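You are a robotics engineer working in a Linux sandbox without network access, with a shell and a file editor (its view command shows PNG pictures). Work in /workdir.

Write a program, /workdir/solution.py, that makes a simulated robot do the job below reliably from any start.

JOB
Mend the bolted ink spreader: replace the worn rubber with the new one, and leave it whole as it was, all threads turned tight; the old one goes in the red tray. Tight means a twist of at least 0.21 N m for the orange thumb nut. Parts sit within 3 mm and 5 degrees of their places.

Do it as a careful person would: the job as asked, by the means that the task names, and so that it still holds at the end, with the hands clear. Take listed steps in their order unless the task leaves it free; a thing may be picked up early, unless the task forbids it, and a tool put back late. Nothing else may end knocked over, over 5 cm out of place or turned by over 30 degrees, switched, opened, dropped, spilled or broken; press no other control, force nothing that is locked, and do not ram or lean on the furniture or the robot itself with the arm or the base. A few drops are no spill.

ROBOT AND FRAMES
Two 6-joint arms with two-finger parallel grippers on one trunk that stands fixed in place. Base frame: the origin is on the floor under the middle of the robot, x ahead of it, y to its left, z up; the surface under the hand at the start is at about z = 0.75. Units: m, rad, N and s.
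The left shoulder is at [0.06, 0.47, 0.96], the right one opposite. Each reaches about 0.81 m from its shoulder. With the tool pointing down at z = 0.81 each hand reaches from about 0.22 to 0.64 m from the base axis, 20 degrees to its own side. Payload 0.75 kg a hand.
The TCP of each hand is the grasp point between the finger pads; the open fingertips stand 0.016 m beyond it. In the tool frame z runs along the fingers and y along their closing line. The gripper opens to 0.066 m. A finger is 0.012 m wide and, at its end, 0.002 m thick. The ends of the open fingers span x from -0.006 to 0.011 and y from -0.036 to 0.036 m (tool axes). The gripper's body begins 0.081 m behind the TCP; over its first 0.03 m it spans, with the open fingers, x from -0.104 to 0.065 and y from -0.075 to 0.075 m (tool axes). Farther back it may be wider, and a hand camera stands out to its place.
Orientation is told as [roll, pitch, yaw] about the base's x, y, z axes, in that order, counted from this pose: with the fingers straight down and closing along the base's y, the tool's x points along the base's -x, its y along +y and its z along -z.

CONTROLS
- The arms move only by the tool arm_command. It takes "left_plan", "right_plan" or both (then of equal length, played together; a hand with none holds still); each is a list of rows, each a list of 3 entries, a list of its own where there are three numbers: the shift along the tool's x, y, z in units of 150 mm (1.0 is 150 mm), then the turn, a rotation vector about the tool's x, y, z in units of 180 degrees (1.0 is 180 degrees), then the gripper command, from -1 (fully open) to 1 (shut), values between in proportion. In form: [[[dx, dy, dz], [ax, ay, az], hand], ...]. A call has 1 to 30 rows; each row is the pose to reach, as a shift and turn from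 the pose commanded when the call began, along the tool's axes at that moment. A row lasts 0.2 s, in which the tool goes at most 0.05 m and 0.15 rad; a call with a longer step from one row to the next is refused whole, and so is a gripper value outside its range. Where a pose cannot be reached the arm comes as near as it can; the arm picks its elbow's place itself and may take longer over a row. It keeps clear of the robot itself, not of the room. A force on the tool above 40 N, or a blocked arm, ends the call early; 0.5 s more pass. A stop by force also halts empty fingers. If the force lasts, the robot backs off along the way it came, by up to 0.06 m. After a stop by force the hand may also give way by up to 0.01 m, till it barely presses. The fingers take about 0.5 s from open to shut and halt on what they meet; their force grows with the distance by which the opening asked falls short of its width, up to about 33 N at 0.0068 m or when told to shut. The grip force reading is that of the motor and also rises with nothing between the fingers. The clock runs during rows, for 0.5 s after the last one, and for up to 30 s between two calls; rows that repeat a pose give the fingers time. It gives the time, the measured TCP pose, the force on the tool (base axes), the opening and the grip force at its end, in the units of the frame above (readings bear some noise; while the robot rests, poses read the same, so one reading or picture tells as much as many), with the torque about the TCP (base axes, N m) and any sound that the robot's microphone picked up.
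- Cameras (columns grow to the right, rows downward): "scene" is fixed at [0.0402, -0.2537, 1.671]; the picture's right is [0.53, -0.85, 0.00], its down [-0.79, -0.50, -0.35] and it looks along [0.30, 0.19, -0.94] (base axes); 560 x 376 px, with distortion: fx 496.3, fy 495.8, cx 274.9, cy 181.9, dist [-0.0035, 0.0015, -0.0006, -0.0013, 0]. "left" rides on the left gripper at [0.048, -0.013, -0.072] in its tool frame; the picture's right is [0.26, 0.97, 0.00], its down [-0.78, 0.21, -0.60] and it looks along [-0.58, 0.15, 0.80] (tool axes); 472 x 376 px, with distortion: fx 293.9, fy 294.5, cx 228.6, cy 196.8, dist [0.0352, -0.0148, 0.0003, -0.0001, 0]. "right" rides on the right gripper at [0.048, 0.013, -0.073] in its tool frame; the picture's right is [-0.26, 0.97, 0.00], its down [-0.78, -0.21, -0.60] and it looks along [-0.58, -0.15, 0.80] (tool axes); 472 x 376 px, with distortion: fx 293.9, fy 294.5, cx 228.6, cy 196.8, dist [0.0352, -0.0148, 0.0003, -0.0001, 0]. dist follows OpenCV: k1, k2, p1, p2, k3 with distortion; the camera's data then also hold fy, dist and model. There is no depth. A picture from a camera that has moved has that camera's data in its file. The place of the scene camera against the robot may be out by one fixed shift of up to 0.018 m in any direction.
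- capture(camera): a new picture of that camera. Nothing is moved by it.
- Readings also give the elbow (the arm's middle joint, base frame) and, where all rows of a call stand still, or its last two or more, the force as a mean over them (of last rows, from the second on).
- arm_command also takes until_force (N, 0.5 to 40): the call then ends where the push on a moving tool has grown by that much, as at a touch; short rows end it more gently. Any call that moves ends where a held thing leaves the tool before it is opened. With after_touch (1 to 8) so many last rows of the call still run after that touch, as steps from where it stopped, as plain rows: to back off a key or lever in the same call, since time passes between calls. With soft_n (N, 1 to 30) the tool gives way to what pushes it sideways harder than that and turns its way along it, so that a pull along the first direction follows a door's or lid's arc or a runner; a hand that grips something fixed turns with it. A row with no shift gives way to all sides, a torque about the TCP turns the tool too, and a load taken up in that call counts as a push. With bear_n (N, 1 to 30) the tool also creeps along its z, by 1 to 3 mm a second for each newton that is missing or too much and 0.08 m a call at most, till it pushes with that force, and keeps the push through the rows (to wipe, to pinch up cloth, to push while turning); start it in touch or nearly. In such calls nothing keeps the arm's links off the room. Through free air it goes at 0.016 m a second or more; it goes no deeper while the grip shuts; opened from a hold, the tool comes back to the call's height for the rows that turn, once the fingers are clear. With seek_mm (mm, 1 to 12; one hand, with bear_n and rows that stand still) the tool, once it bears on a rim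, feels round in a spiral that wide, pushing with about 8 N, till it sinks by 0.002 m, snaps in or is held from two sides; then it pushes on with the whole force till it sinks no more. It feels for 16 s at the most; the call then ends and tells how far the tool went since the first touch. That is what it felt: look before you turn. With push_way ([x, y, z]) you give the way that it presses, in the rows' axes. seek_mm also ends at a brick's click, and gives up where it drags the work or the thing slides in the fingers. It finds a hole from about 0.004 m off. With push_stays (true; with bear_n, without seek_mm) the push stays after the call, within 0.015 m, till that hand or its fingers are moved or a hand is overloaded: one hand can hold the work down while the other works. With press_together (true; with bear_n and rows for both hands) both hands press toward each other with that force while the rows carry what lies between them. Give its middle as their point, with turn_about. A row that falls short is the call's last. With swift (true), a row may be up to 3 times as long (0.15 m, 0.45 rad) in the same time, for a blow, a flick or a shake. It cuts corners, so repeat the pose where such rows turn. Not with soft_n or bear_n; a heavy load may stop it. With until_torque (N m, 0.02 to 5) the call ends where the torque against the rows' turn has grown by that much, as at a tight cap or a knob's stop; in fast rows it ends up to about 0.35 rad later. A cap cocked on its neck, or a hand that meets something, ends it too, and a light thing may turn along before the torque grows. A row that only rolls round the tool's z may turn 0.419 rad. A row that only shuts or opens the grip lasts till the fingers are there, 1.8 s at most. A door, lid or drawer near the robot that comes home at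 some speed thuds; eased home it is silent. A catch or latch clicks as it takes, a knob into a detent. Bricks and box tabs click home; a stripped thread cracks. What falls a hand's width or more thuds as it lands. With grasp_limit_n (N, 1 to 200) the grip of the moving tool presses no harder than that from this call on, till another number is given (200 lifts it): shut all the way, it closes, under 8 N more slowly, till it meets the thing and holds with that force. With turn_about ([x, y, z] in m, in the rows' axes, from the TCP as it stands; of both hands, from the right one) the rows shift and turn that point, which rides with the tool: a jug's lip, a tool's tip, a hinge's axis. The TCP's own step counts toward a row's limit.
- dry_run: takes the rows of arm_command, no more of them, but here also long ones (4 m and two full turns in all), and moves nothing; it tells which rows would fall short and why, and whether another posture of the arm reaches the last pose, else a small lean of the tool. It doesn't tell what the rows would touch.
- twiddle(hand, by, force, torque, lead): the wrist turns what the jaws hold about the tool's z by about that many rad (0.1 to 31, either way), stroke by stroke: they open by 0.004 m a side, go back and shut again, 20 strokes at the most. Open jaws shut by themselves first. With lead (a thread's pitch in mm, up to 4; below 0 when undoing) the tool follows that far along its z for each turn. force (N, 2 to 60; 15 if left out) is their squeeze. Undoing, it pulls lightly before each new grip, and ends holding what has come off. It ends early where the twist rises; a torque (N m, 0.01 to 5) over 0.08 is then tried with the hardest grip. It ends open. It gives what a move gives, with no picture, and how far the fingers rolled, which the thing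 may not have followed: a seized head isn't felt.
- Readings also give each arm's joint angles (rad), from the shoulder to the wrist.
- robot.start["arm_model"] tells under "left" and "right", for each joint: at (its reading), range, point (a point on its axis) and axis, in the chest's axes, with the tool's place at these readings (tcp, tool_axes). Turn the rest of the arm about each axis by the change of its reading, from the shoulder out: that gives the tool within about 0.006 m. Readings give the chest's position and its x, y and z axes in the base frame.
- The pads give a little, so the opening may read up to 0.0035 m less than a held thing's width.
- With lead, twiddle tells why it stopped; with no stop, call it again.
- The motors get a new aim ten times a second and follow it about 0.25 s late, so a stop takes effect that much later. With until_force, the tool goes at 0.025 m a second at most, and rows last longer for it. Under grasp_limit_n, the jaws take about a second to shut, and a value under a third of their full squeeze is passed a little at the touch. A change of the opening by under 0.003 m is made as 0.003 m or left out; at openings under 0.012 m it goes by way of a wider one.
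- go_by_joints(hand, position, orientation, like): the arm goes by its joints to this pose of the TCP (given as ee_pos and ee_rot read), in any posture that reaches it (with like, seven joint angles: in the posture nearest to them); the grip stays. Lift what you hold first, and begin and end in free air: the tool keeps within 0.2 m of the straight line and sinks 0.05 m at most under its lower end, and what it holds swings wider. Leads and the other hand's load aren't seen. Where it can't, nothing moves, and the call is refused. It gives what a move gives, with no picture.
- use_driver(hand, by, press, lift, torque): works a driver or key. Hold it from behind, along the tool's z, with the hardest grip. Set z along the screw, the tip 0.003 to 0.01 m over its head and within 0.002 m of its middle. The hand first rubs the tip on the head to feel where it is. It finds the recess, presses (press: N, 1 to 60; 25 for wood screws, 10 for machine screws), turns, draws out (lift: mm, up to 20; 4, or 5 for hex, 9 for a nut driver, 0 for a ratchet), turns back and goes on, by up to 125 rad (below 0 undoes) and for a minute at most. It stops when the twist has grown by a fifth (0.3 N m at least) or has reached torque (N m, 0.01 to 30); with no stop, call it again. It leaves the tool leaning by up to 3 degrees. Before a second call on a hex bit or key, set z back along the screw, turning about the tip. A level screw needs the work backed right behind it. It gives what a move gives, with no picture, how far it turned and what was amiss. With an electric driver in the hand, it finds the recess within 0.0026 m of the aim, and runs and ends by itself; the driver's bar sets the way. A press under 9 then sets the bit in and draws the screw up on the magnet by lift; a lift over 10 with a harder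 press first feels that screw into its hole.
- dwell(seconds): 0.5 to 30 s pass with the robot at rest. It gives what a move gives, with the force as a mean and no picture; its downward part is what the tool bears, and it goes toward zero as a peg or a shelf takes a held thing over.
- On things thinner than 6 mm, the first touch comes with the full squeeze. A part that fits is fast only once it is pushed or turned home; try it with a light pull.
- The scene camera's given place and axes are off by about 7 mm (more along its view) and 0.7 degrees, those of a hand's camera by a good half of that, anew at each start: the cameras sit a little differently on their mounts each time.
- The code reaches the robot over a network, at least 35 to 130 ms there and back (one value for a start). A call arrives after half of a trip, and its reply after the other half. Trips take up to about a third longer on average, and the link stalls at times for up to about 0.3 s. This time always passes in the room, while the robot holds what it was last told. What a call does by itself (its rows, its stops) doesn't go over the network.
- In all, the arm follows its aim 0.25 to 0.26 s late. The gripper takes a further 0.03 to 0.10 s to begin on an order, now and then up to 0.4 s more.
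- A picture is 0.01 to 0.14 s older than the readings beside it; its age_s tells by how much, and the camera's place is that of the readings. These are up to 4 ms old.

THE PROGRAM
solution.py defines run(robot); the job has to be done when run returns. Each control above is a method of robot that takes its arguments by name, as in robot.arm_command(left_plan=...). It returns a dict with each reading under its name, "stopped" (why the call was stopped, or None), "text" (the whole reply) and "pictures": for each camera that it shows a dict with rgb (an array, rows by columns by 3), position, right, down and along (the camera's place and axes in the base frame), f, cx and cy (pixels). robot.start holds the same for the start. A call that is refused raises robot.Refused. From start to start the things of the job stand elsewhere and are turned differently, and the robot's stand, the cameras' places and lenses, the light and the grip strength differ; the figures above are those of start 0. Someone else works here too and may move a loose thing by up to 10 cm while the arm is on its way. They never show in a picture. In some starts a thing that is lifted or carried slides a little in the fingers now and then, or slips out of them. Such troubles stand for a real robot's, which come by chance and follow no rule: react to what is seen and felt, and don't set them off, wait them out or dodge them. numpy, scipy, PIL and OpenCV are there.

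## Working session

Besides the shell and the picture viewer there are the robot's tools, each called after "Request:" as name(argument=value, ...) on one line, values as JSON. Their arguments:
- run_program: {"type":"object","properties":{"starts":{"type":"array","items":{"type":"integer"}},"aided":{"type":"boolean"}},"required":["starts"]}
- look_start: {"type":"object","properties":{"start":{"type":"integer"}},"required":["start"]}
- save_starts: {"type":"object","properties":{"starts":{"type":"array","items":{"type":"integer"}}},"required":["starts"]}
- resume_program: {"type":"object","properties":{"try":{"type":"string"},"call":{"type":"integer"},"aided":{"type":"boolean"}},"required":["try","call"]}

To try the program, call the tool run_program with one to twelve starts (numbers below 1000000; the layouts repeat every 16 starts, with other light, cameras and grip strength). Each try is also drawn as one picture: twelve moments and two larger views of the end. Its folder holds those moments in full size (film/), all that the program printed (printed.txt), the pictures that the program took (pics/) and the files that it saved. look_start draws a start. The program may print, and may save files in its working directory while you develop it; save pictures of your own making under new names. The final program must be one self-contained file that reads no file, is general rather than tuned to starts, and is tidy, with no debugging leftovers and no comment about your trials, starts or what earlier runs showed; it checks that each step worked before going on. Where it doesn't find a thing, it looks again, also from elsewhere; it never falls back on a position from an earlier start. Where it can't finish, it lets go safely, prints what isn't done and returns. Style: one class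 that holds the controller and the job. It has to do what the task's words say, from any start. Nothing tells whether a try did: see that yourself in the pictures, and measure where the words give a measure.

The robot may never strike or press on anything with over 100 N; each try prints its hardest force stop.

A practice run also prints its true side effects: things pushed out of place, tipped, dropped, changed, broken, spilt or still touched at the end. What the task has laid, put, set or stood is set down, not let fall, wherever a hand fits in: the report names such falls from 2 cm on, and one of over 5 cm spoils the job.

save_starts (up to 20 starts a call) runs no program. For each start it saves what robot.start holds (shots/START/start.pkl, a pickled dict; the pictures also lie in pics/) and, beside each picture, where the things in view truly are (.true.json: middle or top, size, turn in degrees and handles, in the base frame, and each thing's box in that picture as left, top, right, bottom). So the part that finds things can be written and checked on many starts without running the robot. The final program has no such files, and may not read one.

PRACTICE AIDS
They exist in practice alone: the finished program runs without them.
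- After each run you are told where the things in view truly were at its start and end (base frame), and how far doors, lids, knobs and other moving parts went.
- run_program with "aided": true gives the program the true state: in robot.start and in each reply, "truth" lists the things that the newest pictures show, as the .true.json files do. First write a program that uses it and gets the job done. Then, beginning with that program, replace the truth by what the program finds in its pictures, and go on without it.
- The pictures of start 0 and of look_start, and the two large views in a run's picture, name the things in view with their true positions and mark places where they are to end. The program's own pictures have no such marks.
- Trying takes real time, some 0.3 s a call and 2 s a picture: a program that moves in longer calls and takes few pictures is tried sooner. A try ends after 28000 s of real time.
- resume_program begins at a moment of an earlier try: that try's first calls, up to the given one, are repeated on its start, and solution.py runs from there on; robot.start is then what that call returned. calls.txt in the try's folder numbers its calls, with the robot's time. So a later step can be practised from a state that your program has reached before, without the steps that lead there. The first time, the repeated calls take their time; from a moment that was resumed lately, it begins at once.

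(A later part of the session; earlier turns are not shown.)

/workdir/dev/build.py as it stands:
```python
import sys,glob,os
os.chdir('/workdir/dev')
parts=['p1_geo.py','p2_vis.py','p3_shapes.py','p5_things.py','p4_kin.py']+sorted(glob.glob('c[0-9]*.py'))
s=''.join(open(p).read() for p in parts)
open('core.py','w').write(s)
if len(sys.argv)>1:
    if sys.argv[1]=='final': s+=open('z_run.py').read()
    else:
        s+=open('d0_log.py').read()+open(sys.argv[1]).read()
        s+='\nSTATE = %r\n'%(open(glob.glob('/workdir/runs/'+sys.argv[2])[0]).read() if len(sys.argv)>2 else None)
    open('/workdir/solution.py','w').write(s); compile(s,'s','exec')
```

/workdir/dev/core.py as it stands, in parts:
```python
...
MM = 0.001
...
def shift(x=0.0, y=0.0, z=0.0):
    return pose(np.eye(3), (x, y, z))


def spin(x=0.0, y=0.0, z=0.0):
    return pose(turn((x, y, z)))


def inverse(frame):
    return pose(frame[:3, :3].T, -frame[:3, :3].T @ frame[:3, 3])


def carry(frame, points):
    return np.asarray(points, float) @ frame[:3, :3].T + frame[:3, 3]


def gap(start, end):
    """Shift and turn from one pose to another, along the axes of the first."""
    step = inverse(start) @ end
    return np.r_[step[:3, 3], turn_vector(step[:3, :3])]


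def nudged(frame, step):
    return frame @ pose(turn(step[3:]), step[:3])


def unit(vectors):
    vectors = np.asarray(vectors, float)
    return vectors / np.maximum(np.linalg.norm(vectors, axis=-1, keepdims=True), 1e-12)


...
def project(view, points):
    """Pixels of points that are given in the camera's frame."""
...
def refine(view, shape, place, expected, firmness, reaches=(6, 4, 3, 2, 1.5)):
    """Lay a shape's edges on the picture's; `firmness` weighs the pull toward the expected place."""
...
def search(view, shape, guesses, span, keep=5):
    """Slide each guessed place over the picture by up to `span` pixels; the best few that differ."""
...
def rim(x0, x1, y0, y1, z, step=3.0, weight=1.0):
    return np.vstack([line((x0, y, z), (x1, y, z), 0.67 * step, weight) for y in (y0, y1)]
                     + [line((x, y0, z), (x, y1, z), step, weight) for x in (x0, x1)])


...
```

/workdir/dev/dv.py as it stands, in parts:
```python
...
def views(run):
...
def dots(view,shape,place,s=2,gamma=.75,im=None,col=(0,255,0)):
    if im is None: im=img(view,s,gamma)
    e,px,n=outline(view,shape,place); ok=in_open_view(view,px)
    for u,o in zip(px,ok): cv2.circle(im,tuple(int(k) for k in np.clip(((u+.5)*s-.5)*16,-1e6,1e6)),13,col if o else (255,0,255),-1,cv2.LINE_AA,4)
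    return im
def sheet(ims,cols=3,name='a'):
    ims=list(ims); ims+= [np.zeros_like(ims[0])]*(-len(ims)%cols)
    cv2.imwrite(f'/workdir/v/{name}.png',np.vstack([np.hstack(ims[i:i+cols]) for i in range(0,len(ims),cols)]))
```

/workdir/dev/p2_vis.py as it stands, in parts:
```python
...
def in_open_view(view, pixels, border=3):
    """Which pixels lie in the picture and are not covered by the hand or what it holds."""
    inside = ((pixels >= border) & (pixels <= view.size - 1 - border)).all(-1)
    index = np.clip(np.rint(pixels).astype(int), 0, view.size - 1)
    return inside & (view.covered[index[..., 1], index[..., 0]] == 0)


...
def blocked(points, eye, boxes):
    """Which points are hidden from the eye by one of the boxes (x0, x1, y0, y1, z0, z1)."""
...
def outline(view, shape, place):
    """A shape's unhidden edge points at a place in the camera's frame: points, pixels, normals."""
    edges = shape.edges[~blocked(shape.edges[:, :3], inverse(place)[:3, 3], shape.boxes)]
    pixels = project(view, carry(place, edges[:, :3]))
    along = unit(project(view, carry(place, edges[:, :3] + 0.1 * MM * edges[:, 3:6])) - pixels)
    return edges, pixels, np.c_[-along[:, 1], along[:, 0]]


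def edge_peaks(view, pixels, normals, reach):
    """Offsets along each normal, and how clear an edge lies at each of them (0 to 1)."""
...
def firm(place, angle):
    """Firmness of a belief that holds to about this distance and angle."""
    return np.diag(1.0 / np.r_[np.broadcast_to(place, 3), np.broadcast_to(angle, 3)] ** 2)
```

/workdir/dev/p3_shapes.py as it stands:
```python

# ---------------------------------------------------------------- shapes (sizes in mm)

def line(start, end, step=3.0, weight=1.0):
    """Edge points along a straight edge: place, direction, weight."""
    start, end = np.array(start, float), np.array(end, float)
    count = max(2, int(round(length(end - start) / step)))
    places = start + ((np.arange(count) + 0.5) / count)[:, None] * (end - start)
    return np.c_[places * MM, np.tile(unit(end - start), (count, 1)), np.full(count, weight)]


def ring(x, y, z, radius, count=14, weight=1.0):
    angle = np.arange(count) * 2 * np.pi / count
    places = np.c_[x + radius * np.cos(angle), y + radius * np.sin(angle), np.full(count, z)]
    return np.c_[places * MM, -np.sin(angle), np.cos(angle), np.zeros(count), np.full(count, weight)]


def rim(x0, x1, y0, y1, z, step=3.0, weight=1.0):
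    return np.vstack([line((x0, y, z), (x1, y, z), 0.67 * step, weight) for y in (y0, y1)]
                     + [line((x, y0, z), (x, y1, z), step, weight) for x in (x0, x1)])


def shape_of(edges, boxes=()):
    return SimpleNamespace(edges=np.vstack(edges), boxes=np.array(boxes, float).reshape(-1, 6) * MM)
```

View /workdir/v/a.png

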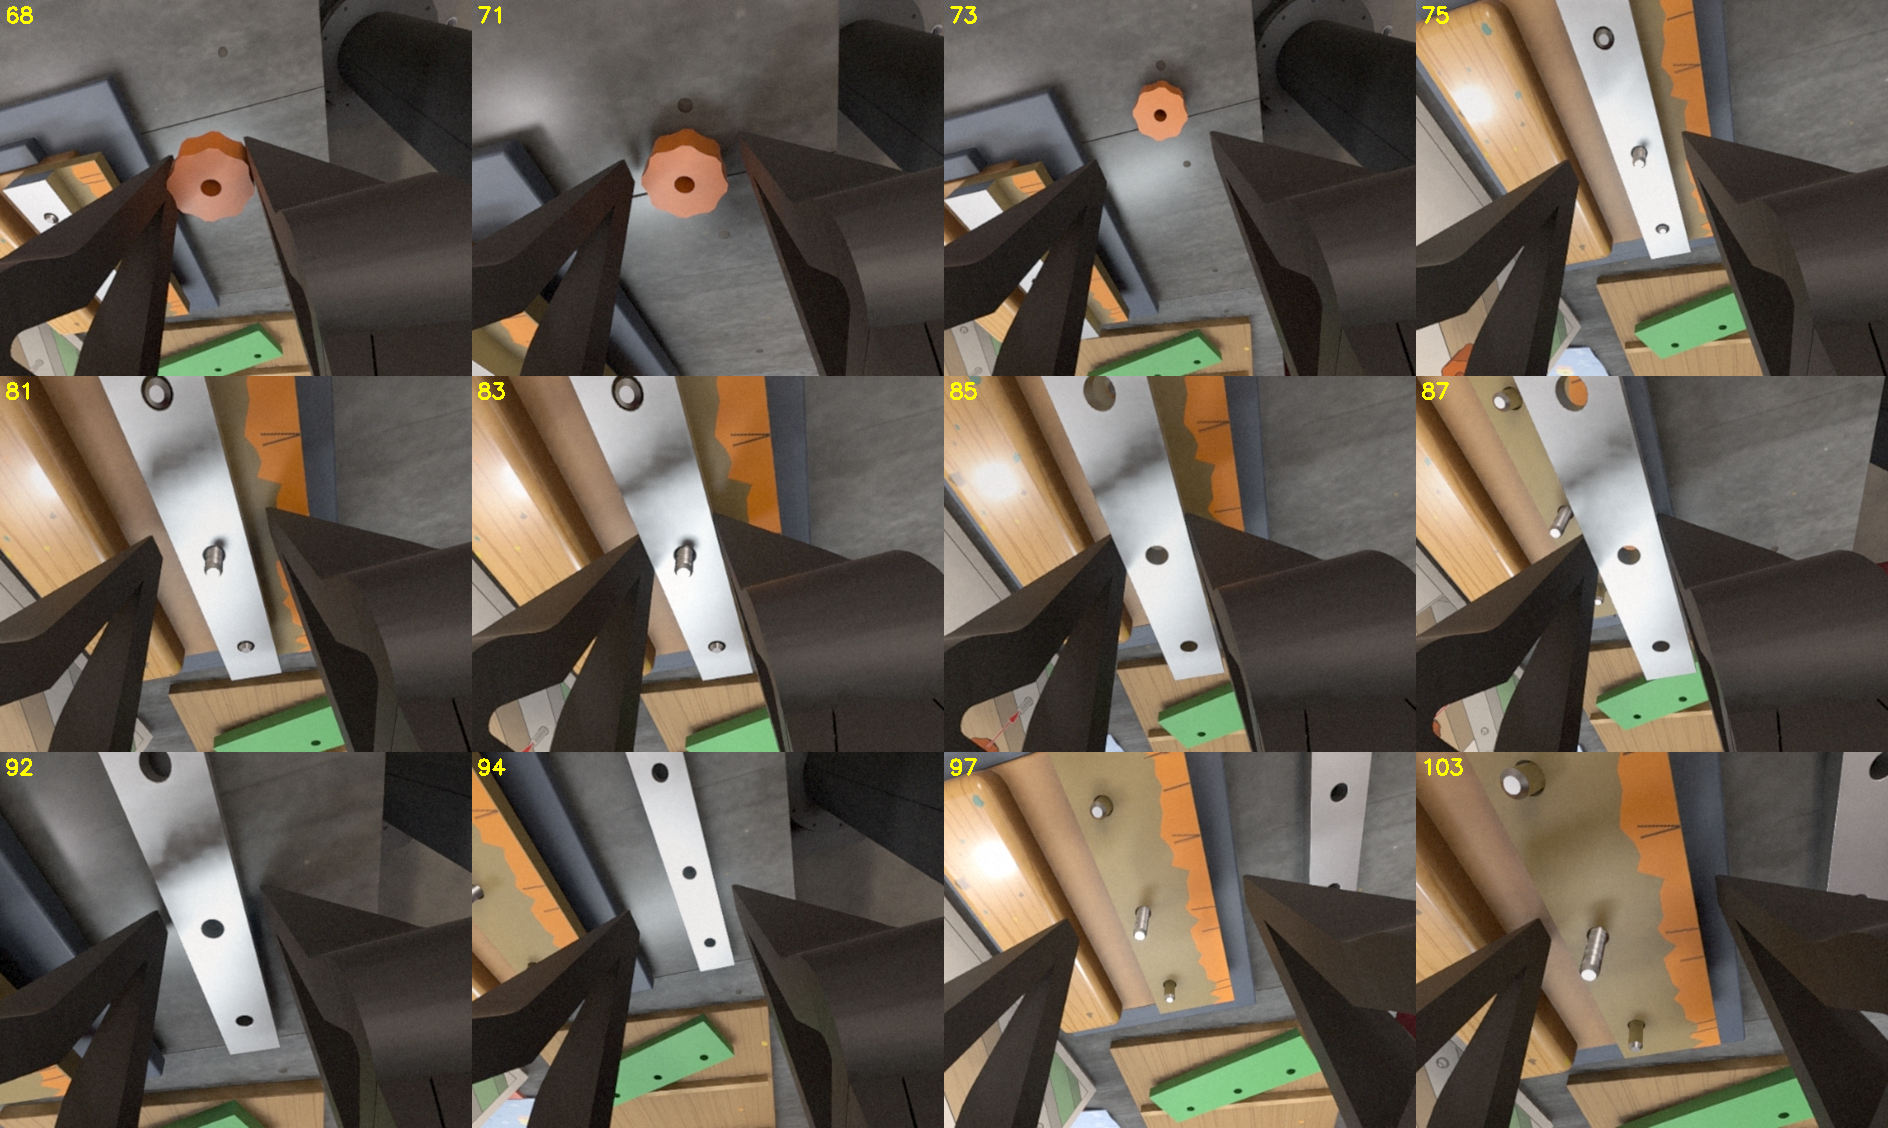

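View /workdir/v/b.png

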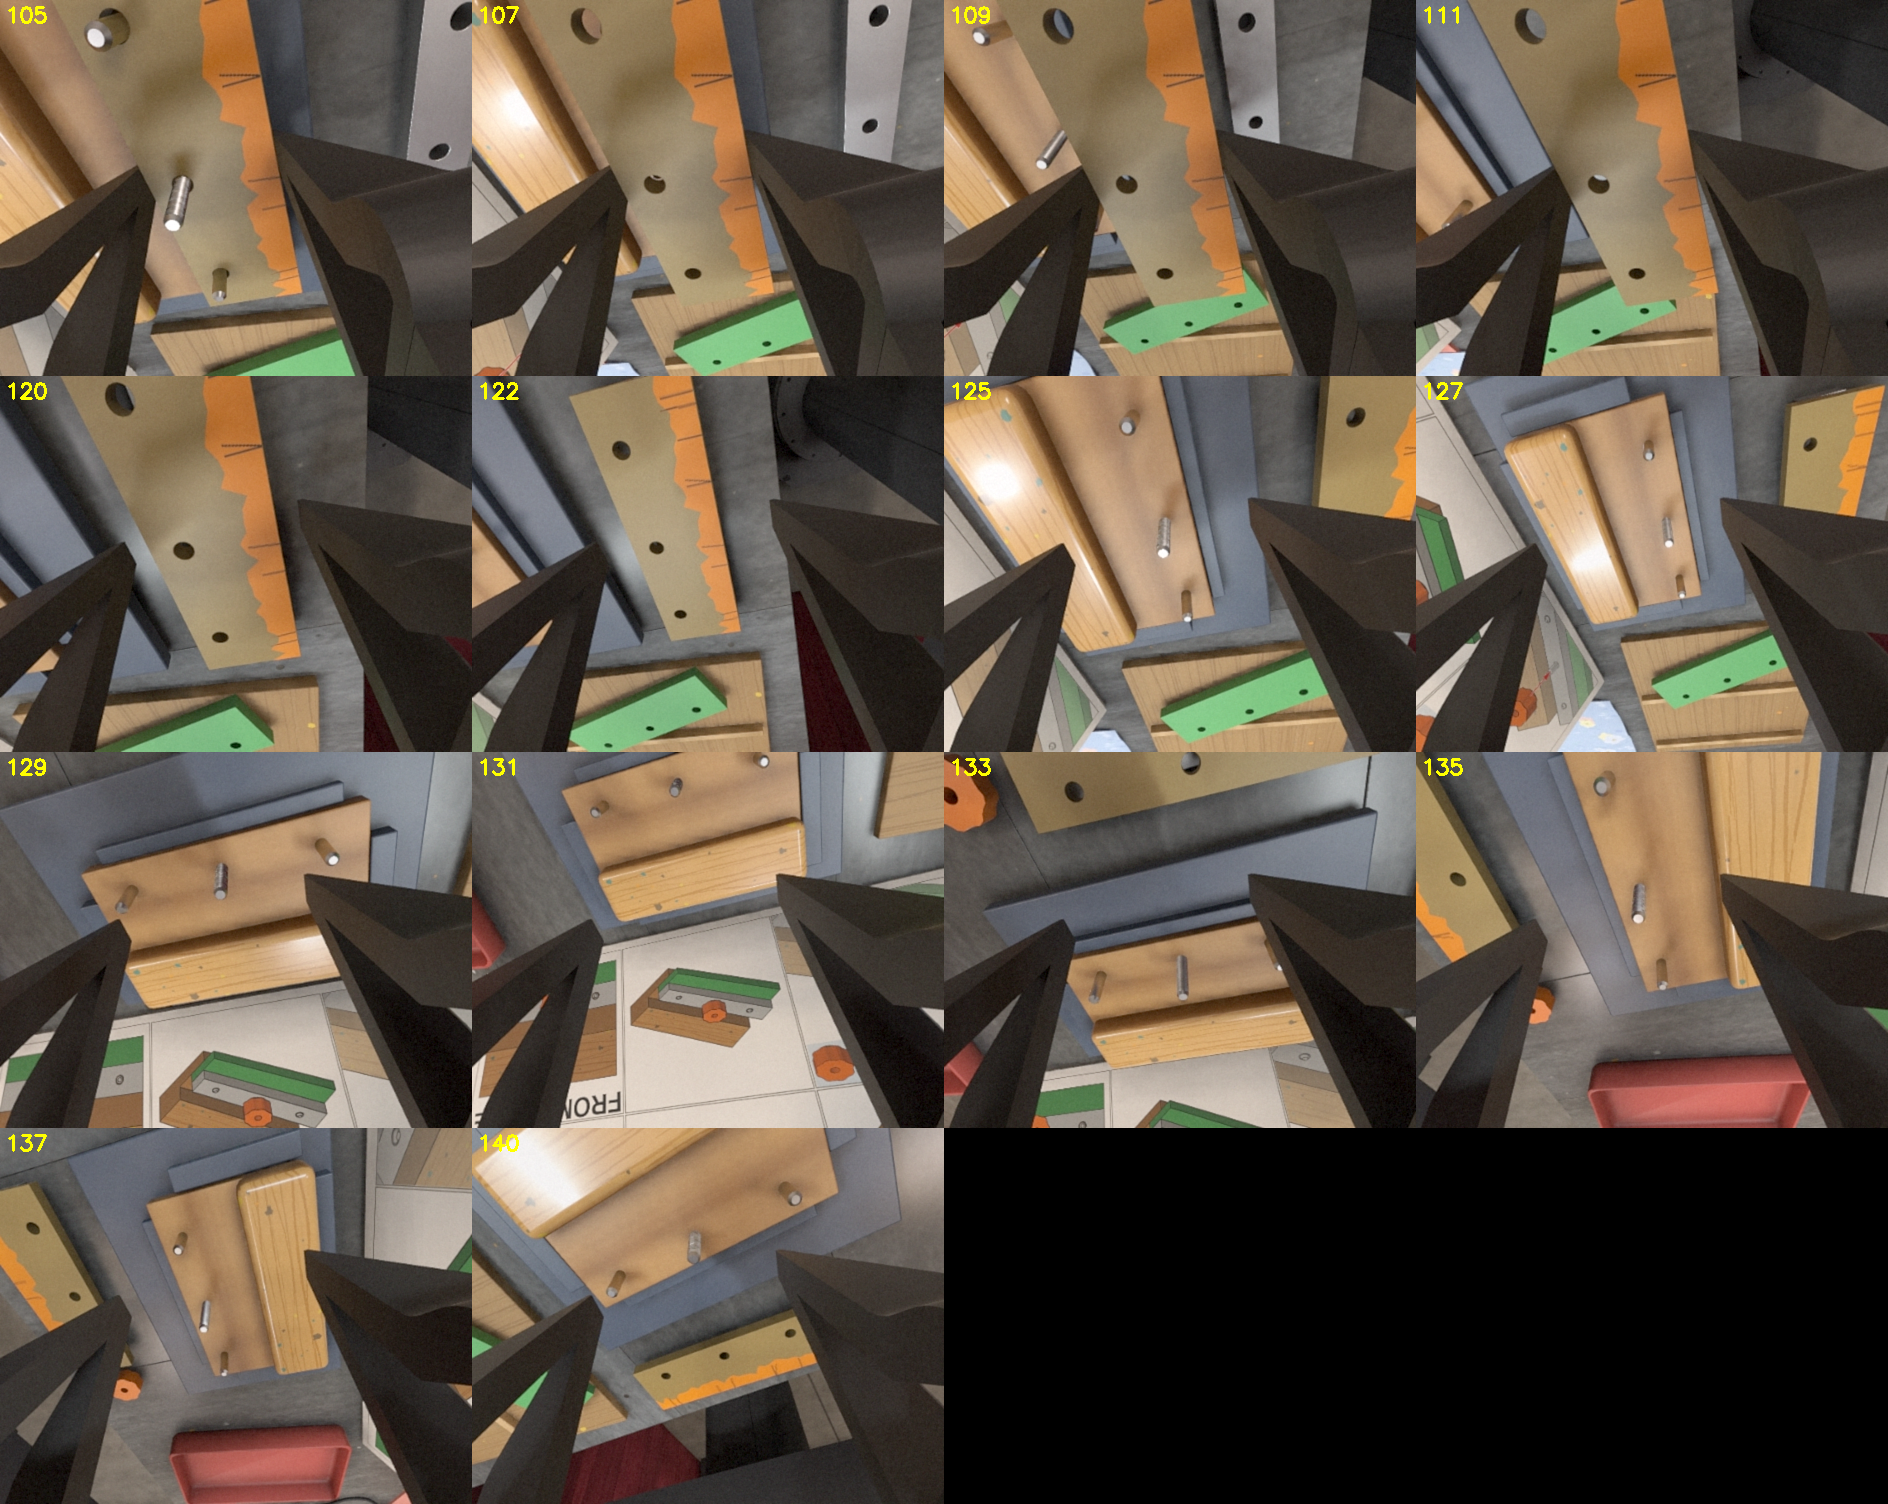

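```bash
cd /workdir/dev; python3 -c "
from dv import *
V=views('010')
J=shift(.3995,-.1112,.7503)@spin(z=-.0136)
ims=[]
for n,y in ((103,-48),(103,0),(103,48),(105,0),(81,0),(81,-48),(125,-48),(125,0),(125,48),(129,-48),(129,0),(129,48),(133,0),(135,48),(135,0),(140,0),(140,48),(75,0)):
    v=V[n]; u=project(v,carry(inverse(v.camera)@J,[0,y*MM,.040])); im=cv2.getRectSubPix(v.rgb[...,::-1].copy(),(64,64),tuple(map(float,u)))
    im=cv2.resize(im,None,fx=4.5,fy=4.5,interpolation=cv2.INTER_CUBIC); cv2.putText(im,f'{n} {y}',(3,15),0,.5,(0,255,255)); ims.append(im)
sheet(ims,6)
"
```

```text
(no output)
```

View /workdir/v/a.png

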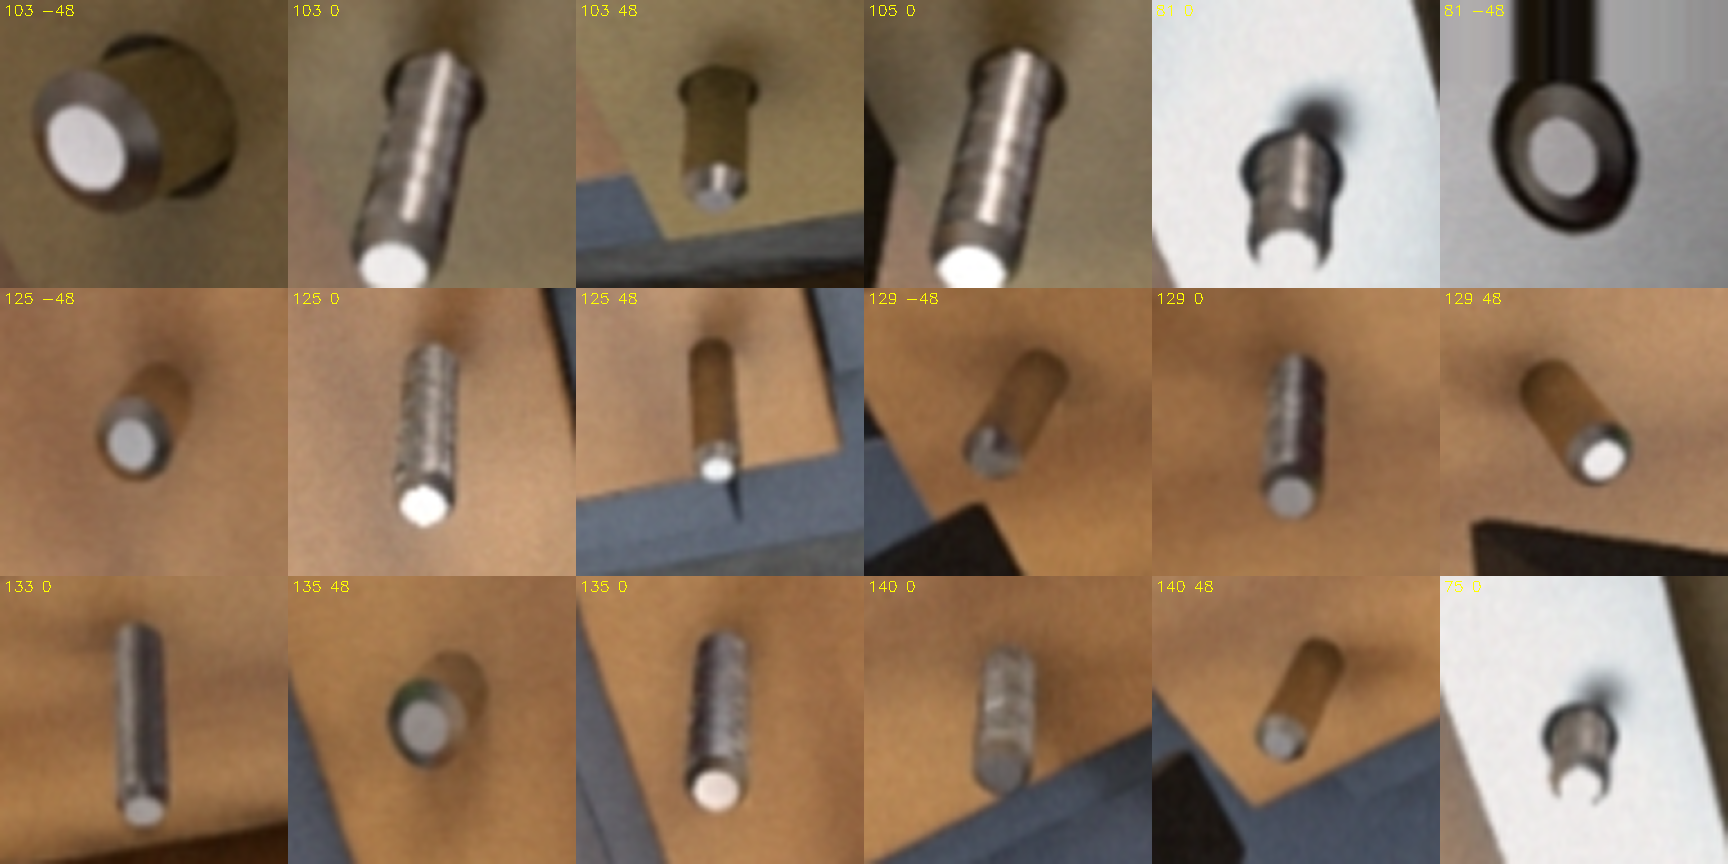

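```bash
cd /workdir/dev; python3 - <<'E'
s=open('p2_vis.py').read()
s=s.replace('''    edges = shape.edges[~blocked(shape.edges[:, :3], inverse(place)[:3, 3], shape.boxes)]
''','''    eye = inverse(place)[:3, 3]
    edges = np.vstack([shape.edges] + [flanks(post, eye) for post in shape.posts])
    edges = edges[~blocked(edges[:, :3], eye, shape.boxes)]
''')
open('p2_vis.py','w').write(s)
s=open('p3_shapes.py').read()
s=s.replace('''def shape_of(edges, boxes=()):
    return SimpleNamespace(edges=np.vstack(edges), boxes=np.array(boxes, float).reshape(-1, 6) * MM)''','''def flanks(post, eye):
    """The two lines that bound an upright post (x, y, radius, bottom, top) as the eye sees it."""
    x, y, radius, bottom, top = post
    dx, dy = radius * unit(eye[:2] / MM - (x, y))
    return np.vstack([line((x - side * dy, y + side * dx, bottom), (x - side * dy, y + side * dx, top), 1.5)
                      for side in (1, -1)])


def shape_of(edges, boxes=(), posts=()):
    return SimpleNamespace(edges=np.vstack(edges), boxes=np.array(boxes, float).reshape(-1, 6) * MM, posts=posts)''')
open('p3_shapes.py','w').write(s)
E
python3 build.py; cat > ba.py <<'E'
from dv import *
def bundle(model,g,names,Vs,frames,free=(.002,.006),shared=True,reaches=(5,4,3,2,2),sig=None):
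    """model(g)->shape ; frames: dict n-> base pose ; per-view nudge with prior"""
    g=np.array(g,float); g0=g.copy(); X={n:inverse(Vs[n].camera)@frames[n] for n in frames}; X0=dict(X); K=list(X); m=len(g)
    sig=np.full(m,5.) if sig is None else np.array(sig,float)
    def edges_of(S,eye): return np.vstack([S.edges]+[flanks(p,eye) for p in S.posts])
    for reach in reaches:
        S=model(g); rows=[];rhs=[]; H=np.zeros((m+6*len(K),)*2); b=np.zeros(len(H)); stat=[]
        dS=[model(g+1e-4*a) for a in np.eye(m)]
        for k,n in enumerate(K):
            v=Vs[n]; eye=inverse(X[n])[:3,3]; E=edges_of(S,eye); ok=~blocked(E[:,:3],eye,S.boxes)
            px=project(v,carry(X[n],E[:,:3])); al=unit(project(v,carry(X[n],E[:,:3]+1e-4*E[:,3:6]))-px); nr=np.c_[-al[:,1],al[:,0]]
            ok&=in_open_view(v,px); o,c=edge_peaks(v,px,nr,reach); l=c*np.exp(-.5*(o/(.5*reach))**2); bi=l.argmax(1); i=np.arange(len(bi)); w=l[i,bi]*ok; r=o[i,bi]
            A=np.zeros((len(E),len(H)))
            for j,S2 in enumerate(dS): A[:,j]=((project(v,carry(X[n],edges_of(S2,eye)[:,:3]))-px)*nr).sum(1)/1e-4
            for j,a in enumerate(np.eye(6)): A[:,m+6*k+j]=((project(v,carry(nudged(X[n],1e-5*a),E[:,:3]))-px)*nr).sum(1)/1e-5
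            H+=A.T@(A*w[:,None])/.25; b+=A.T@(w*r)/.25
            F=firm(*free); s=slice(m+6*k,m+6*k+6); H[s,s]+=F; b[s]-=F@gap(X0[n],X[n]); stat.append(w.sum()/max(ok.sum(),1))
        H[:m,:m]+=np.diag(1/sig**2); b[:m]-=(g-g0)/sig**2
        d=np.linalg.solve(H,b); g+=d[:m]
        for k,n in enumerate(K): X[n]=nudged(X[n],d[m+6*k:m+6*k+6])
    sd=np.sqrt(np.diag(np.linalg.inv(H)))[:m]
    print(' '.join(f'{a}={x:.2f}±{s:.2f}' for a,x,s in zip(names.split(),g,sd))); print('match',np.array(stat))
    for n in K: print('  ',n,gap(X0[n],X[n])*1000)
    return g,X
E
cat > t9.py <<'E'
from ba import *
V=views('010')
J=shift(.3999,-.1115,.7503)@spin(z=-.0136)
def bare(g):
    xf,yh,rp,rt,zp,rs,rst,zs,yp,xg,zg,xb=g
    return shape_of([line((xf,-70,25),(xf,70,25))]+[line((-14,s*yh,25),(34,s*yh,25),2) for s in(1,-1)]+[ring(0,s*yp,zp,rt,10) for s in(1,-1)]+[ring(0,0,zs,rst,10)],
        [(37,75,-69,69,25,40)],[(0,yp,rp,26,41),(0,-yp,rp,26,41),(0,0,rs,26,51)])
N=(125,127,129,131,133,135,137,140)
g,X=bundle(bare,[-14,70,3,1.8,44,2.6,1.8,54,48,36,41,76],'xf yh rp rt zp rs rst zs yp xg zg xb',V,{n:J for n in N},sig=[5,.01]+[5]*10)
sheet([dots(V[n],bare(g),X[n]) for n in (125,129,137,140)],2)
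E
python3 t9.py
```

```text
xf=-13.69±0.03 yh=70.00±0.01 rp=2.95±0.02 rt=1.62±0.02 zp=46.68±0.09 rs=2.94±0.02 rst=1.90±0.03 zs=54.66±0.12 yp=48.02±0.04 xg=36.00±5.00 zg=41.00±5.00 xb=76.00±5.00
match [0.94 0.96 0.91 0.96 0.91 0.9  0.9  0.89]
   125 [-0.14  0.01  0.03  0.56  1.06 -5.78]
   127 [ 0.31  0.7  -0.79  3.67  0.59 -6.02]
   129 [-0.37  0.19 -0.03 -0.87  0.45 -5.42]
   131 [-0.52  0.15 -0.8  -0.85  1.16 -4.43]
   133 [-0.45  0.06 -0.18  0.58 -1.45 -6.61]
   135 [-0.51  0.39 -0.41 -2.2   2.87 -4.69]
   137 [-1.45 -0.02 -0.28 -3.32  2.25 -4.73]
   140 [-0.64  0.55 -0.65  5.34 12.87 -5.33]
```

View /workdir/v/a.png

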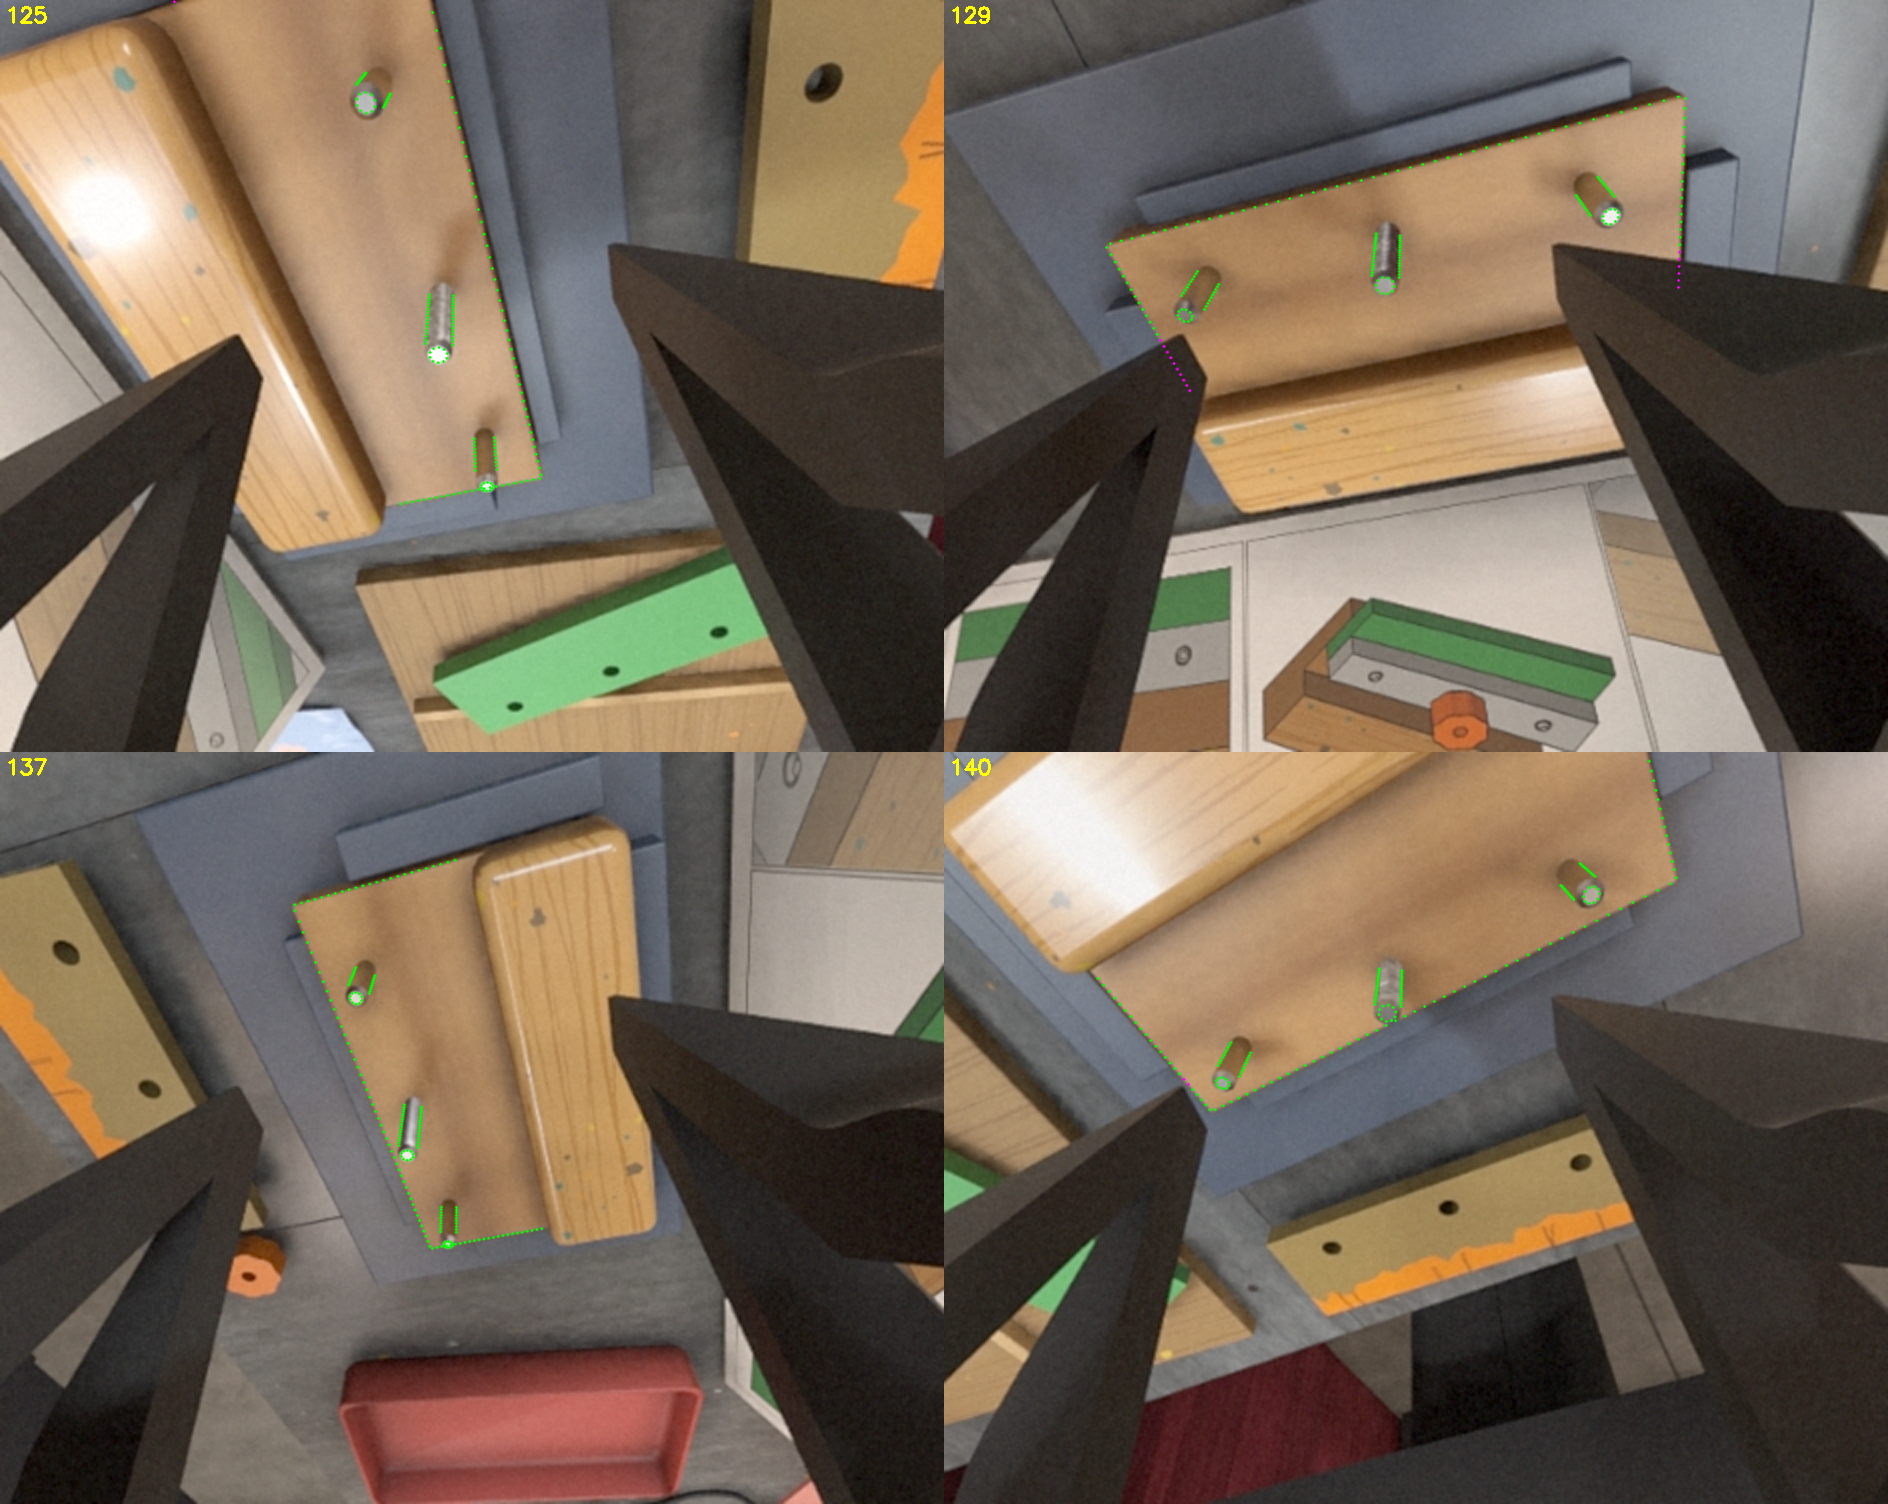

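```bash
cd /workdir/dev; cat > t10.py <<'E'
from ba import *
V=views('010')
J=shift(.3999,-.1115,.7503)@spin(z=-.0136)
def init(v,S,F,yaws=(-3,0,3),span=30):
    X0=inverse(v.camera)@F
    G=search(v,S,[X0@shift(z=d)@spin(z=np.radians(a)) for a in yaws for d in (-.004,0,.004)],span)
    f=max([refine(v,S,g,X0,firm(.008,.03)) for g in G],key=lambda r:r.count); return v.camera@f.place
def bar(g):
    xh,yh,r0,r1,yp=g
    return shape_of([rim(-xh,xh,-yh,yh,10),ring(0,0,10,r0),ring(0,yp,10,r1),ring(0,-yp,10,r1)])
def tool(v): return v.camera@inverse(v.mount)
gb=[12,70,3.5,3.5,48]
F={n:init(V[n],bar(gb),J@shift(-.098,.025,0)) for n in (92,94)}
F.update({n:init(V[n],bar(gb),shift(*tool(V[n])[:3,3])@shift(z=-.0188)) for n in (85,87)})
g,X=bundle(bar,gb,'xh yh r0 r1 yp',V,F,free=(.003,.02),sig=[2,2,2,2,.01]); ims=[dots(V[n],bar(g),X[n],1.3) for n in (85,94)]
def rub(g):
    xa,xb,yh,r0,r1,yp=g
    return shape_of([rim(xa,xb,-yh,yh,9),ring(0,0,9,r0),ring(0,yp,9,r1),ring(0,-yp,9,r1)])
gr=[-34,12,70,3.5,3.5,48]
F={n:init(V[n],rub(gr),J@shift(-.087,.026,.01),(-6,-3,0,3)) for n in (120,122,140)}
F.update({n:init(V[n],rub(gr),shift(*tool(V[n])[:3,3])@shift(.011,0,-.0178)) for n in (107,109,111)})
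g,X=bundle(rub,gr,'xa xb yh r0 r1 yp',V,F,free=(.003,.02),sig=[2,2,2,2,2,.01]); ims+=[dots(V[n],rub(g),X[n],1.3) for n in (109,122)]
for n in (107,109,111,120): print(n,(V[n].mount@X[n])[:3,3]*1000)
def nut(g):
    rh,ra,rb,rc=g; a=np.arange(48)*np.pi/24
    rad=lambda a: ra+rb*np.cos(8*a)+rc*np.cos(16*a)
    P=lambda a: np.c_[rad(a)*np.cos(a),rad(a)*np.sin(a),np.full(len(a),16.)]
    return shape_of([np.c_[P(a)*MM,unit(P(a+.01)-P(a-.01)),np.ones(len(a))],ring(0,0,16,rh)])
gn=[3.2,13.2,.7,0]
F={n:init(V[n],nut(gn),J@shift(-.1,-.075,0),range(0,45,5)) for n in (71,73)}
F[68]=init(V[68],nut(gn),shift(*tool(V[68])[:3,3])@shift(z=-.019),range(0,45,5))
g,X=bundle(nut,gn,'rh ra rb rc',V,F,free=(.001,.02),sig=[2,2,2,2]); 
for n in (68,73):
    im=dots(V[n],nut(g),X[n],4); u=project(V[n],carry(X[n],[0,0,.016]))*4; ims.append(cv2.getRectSubPix(im,ims[0].shape[1::-1],tuple(map(float,u))))
print((V[68].mount@X[68])[:3,3]*1000)
sheet(ims,3)
E
python3 t10.py
```

```text
xh=11.97±0.02 yh=70.04±0.12 r0=3.80±0.03 r1=3.77±0.02 yp=48.00±0.01
match [0.99 0.99 0.98 0.97]
   92 [-0.05 -0.34  0.19  0.45  0.87  0.1 ]
   94 [ 0.07  0.09 -0.17  0.14 -4.22  0.18]
   85 [-0.09 -0.43  0.31 -0.6   3.31 -0.06]
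   87 [-0.04 -0.39  0.21  0.72 -2.21  0.39]
xa=-33.60±0.05 xb=11.92±0.03 yh=70.01±0.07 r0=3.62±0.03 r1=3.63±0.02 yp=48.00±0.01
match [0.96 0.97 0.98 0.62 0.78 0.7 ]
   120 [-0.32 -0.55  0.79 -5.61 -2.74 -1.26]
   122 [-0.22 -0.16  0.67 -7.48 -9.74 -1.83]
   140 [-0.12 -0.01 -0.02 -1.17 10.1   0.99]
   107 [-0.4  -1.7   1.    5.12 -0.57  1.39]
   109 [-0.39 -1.9   1.    6.49 -1.68  1.67]
   111 [-0.36 -1.47  0.86  4.37 -5.02  1.38]
107 [ -1.38 -11.38  19.35]
109 [ -1.31 -11.47  19.4 ]
111 [ -1.67 -11.46  18.71]
120 [  1.07 -10.74  22.86]
rh=3.23±0.03 ra=13.40±0.08 rb=-0.54±0.03 rc=-0.01±0.03
match [0.86 0.95 0.89]
   71 [  1.31   3.04  -5.55 -23.91  16.55  28.33]
   73 [ -0.63  -1.67   6.41  44.75 -19.33  26.74]
   68 [  1.46   2.11  -4.49 -49.91  -7.72  20.09]
[ 3.35  0.46 15.26]
```

View /workdir/v/a.png

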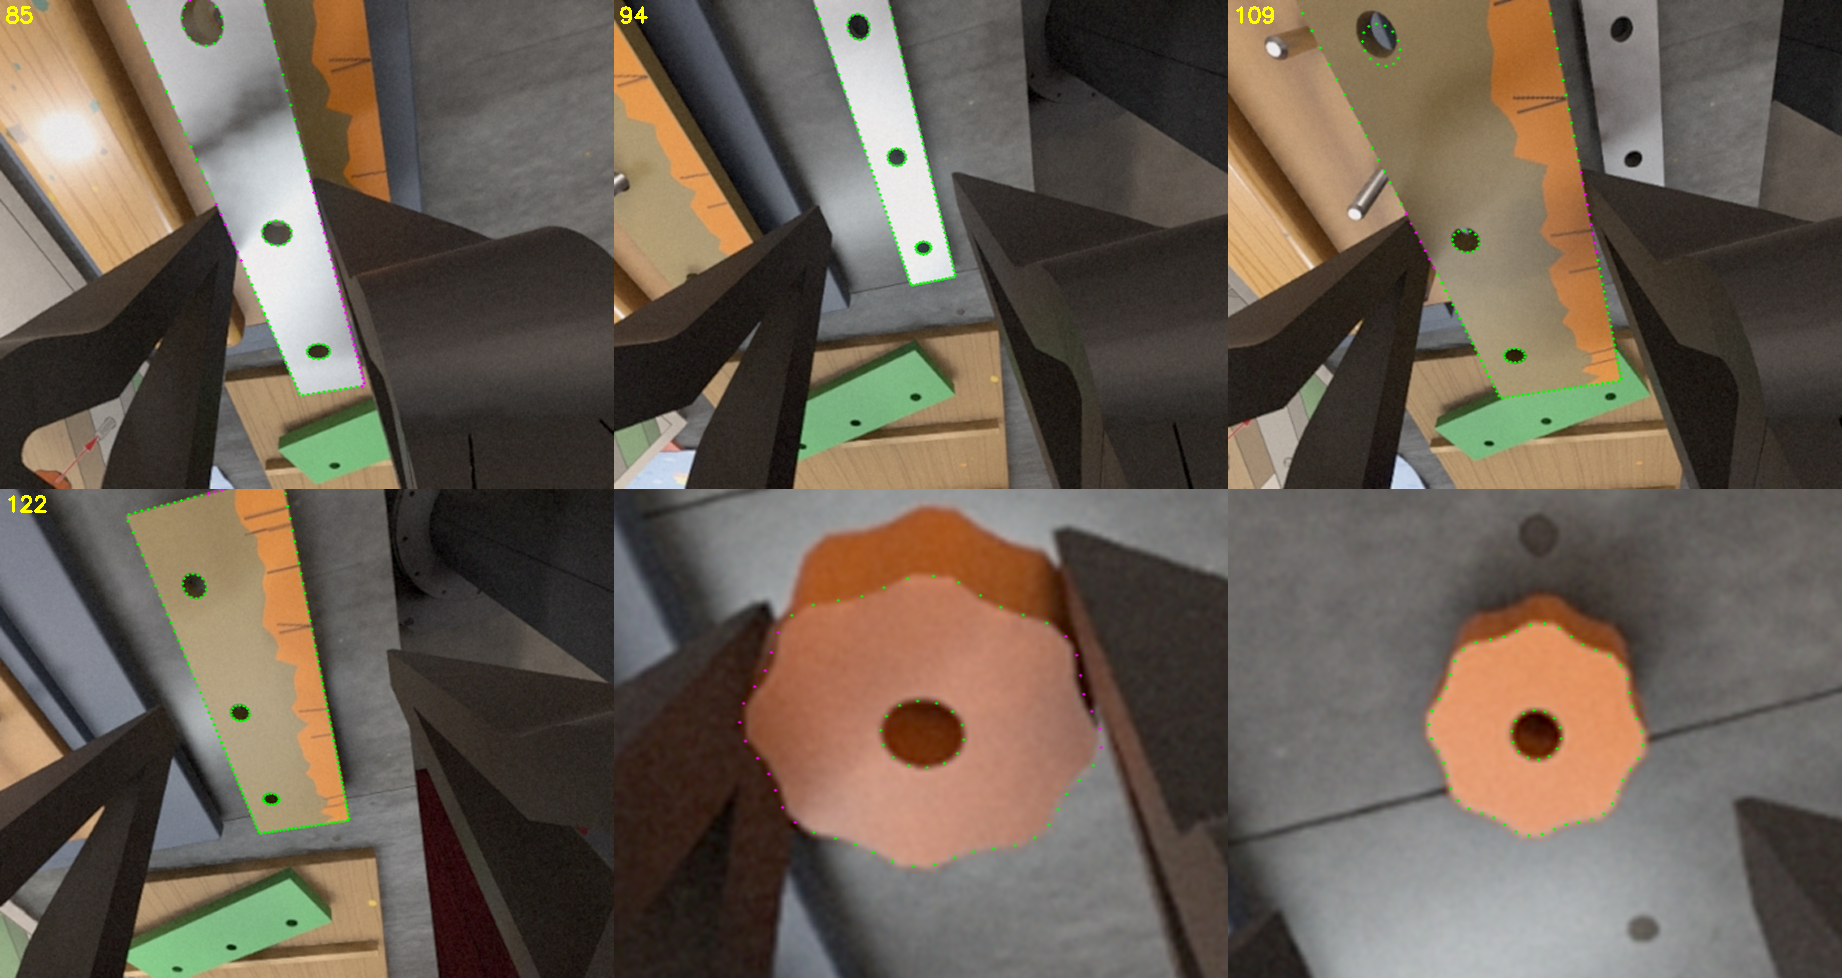

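```bash
cd /workdir/dev; cat > t11.py <<'E'
from ba import *
V=views('007')
J=shift(.3999,-.111,.7503)@spin(z=-.0136)
def asm(g):
    rh,ra,rb,rc,ph,zt,xa,r1,zp,rt,zb=g; a=np.arange(64)*np.pi/32
    rad=lambda a: ra+rb*np.cos(8*(a-ph*.1))+rc*np.cos(16*(a-ph*.1))
    P=lambda a,z: np.c_[rad(a)*np.cos(a),rad(a)*np.sin(a),np.full(len(a),z)]
    L=lambda z: np.c_[P(a,z)*MM,unit(P(a+.01,z)-P(a-.01,z)),np.ones(len(a))]
    return shape_of([L(zt),L(zb),ring(0,0,zt,rh),rim(-12,12,-70,70,44),line((xa,-70,34),(xa,70,34))]+[e for y in(-1,1) for e in(ring(0,48*y,44,r1),ring(0,48*y,zp,rt,10),line((-34,70*y,34),(-12,70*y,34),2),line((12,70*y,25),(36,70*y,25),2))],
      [(-12,12,-70,70,34,43.9),(-34,12,-70,70,25,34),(-12,12,-5,5,44,59.5),(-5,5,-12,12,44,59.5),(-9.3,9.3,-9.3,9.3,44,59.5)])
N=(3,5,7,9,13)
for ph in (0,2,-2,3.9):
  g,X=bundle(asm,[3.2,13.3,.6,0,ph,60,-34,3.8,46.5,1.6,44],'rh ra rb rc ph zt xa r1 zp rt zb',V,{n:J for n in N},free=(.002,.01),reaches=(4,3,2,2,2))
  if ph==0: sheet([dots(V[n],asm(g),X[n]) for n in (5,7,9,13)],2)
E
python3 t11.py | grep -v '^   '
```

```text
rh=3.30±0.03 ra=13.47±0.02 rb=0.61±0.02 rc=0.00±0.02 ph=0.96±0.03 zt=60.22±0.06 xa=-33.89±0.03 r1=3.79±0.03 zp=45.94±0.09 rt=1.59±0.04 zb=48.40±0.10
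match [0.14 0.91 0.91 0.94 0.92]
rh=3.30±0.03 ra=13.47±0.02 rb=0.61±0.01 rc=0.00±0.02 ph=0.97±0.03 zt=60.22±0.06 xa=-33.89±0.03 r1=3.79±0.03 zp=45.94±0.09 rt=1.59±0.04 zb=48.40±0.10
match [0.15 0.9  0.91 0.94 0.92]
rh=3.30±0.03 ra=13.61±0.02 rb=0.21±0.02 rc=-0.07±0.02 ph=3.96±0.22 zt=60.12±0.07 xa=-33.89±0.03 r1=3.79±0.03 zp=45.93±0.09 rt=1.59±0.04 zb=47.83±0.12
match [0.14 0.77 0.79 0.83 0.76]
rh=3.30±0.03 ra=13.50±0.02 rb=-0.52±0.02 rc=-0.02±0.02 ph=20.74±0.09 zt=60.19±0.06 xa=-33.89±0.03 r1=3.79±0.03 zp=45.94±0.09 rt=1.59±0.04 zb=48.07±0.12
match [0.13 0.8  0.82 0.86 0.79]
```

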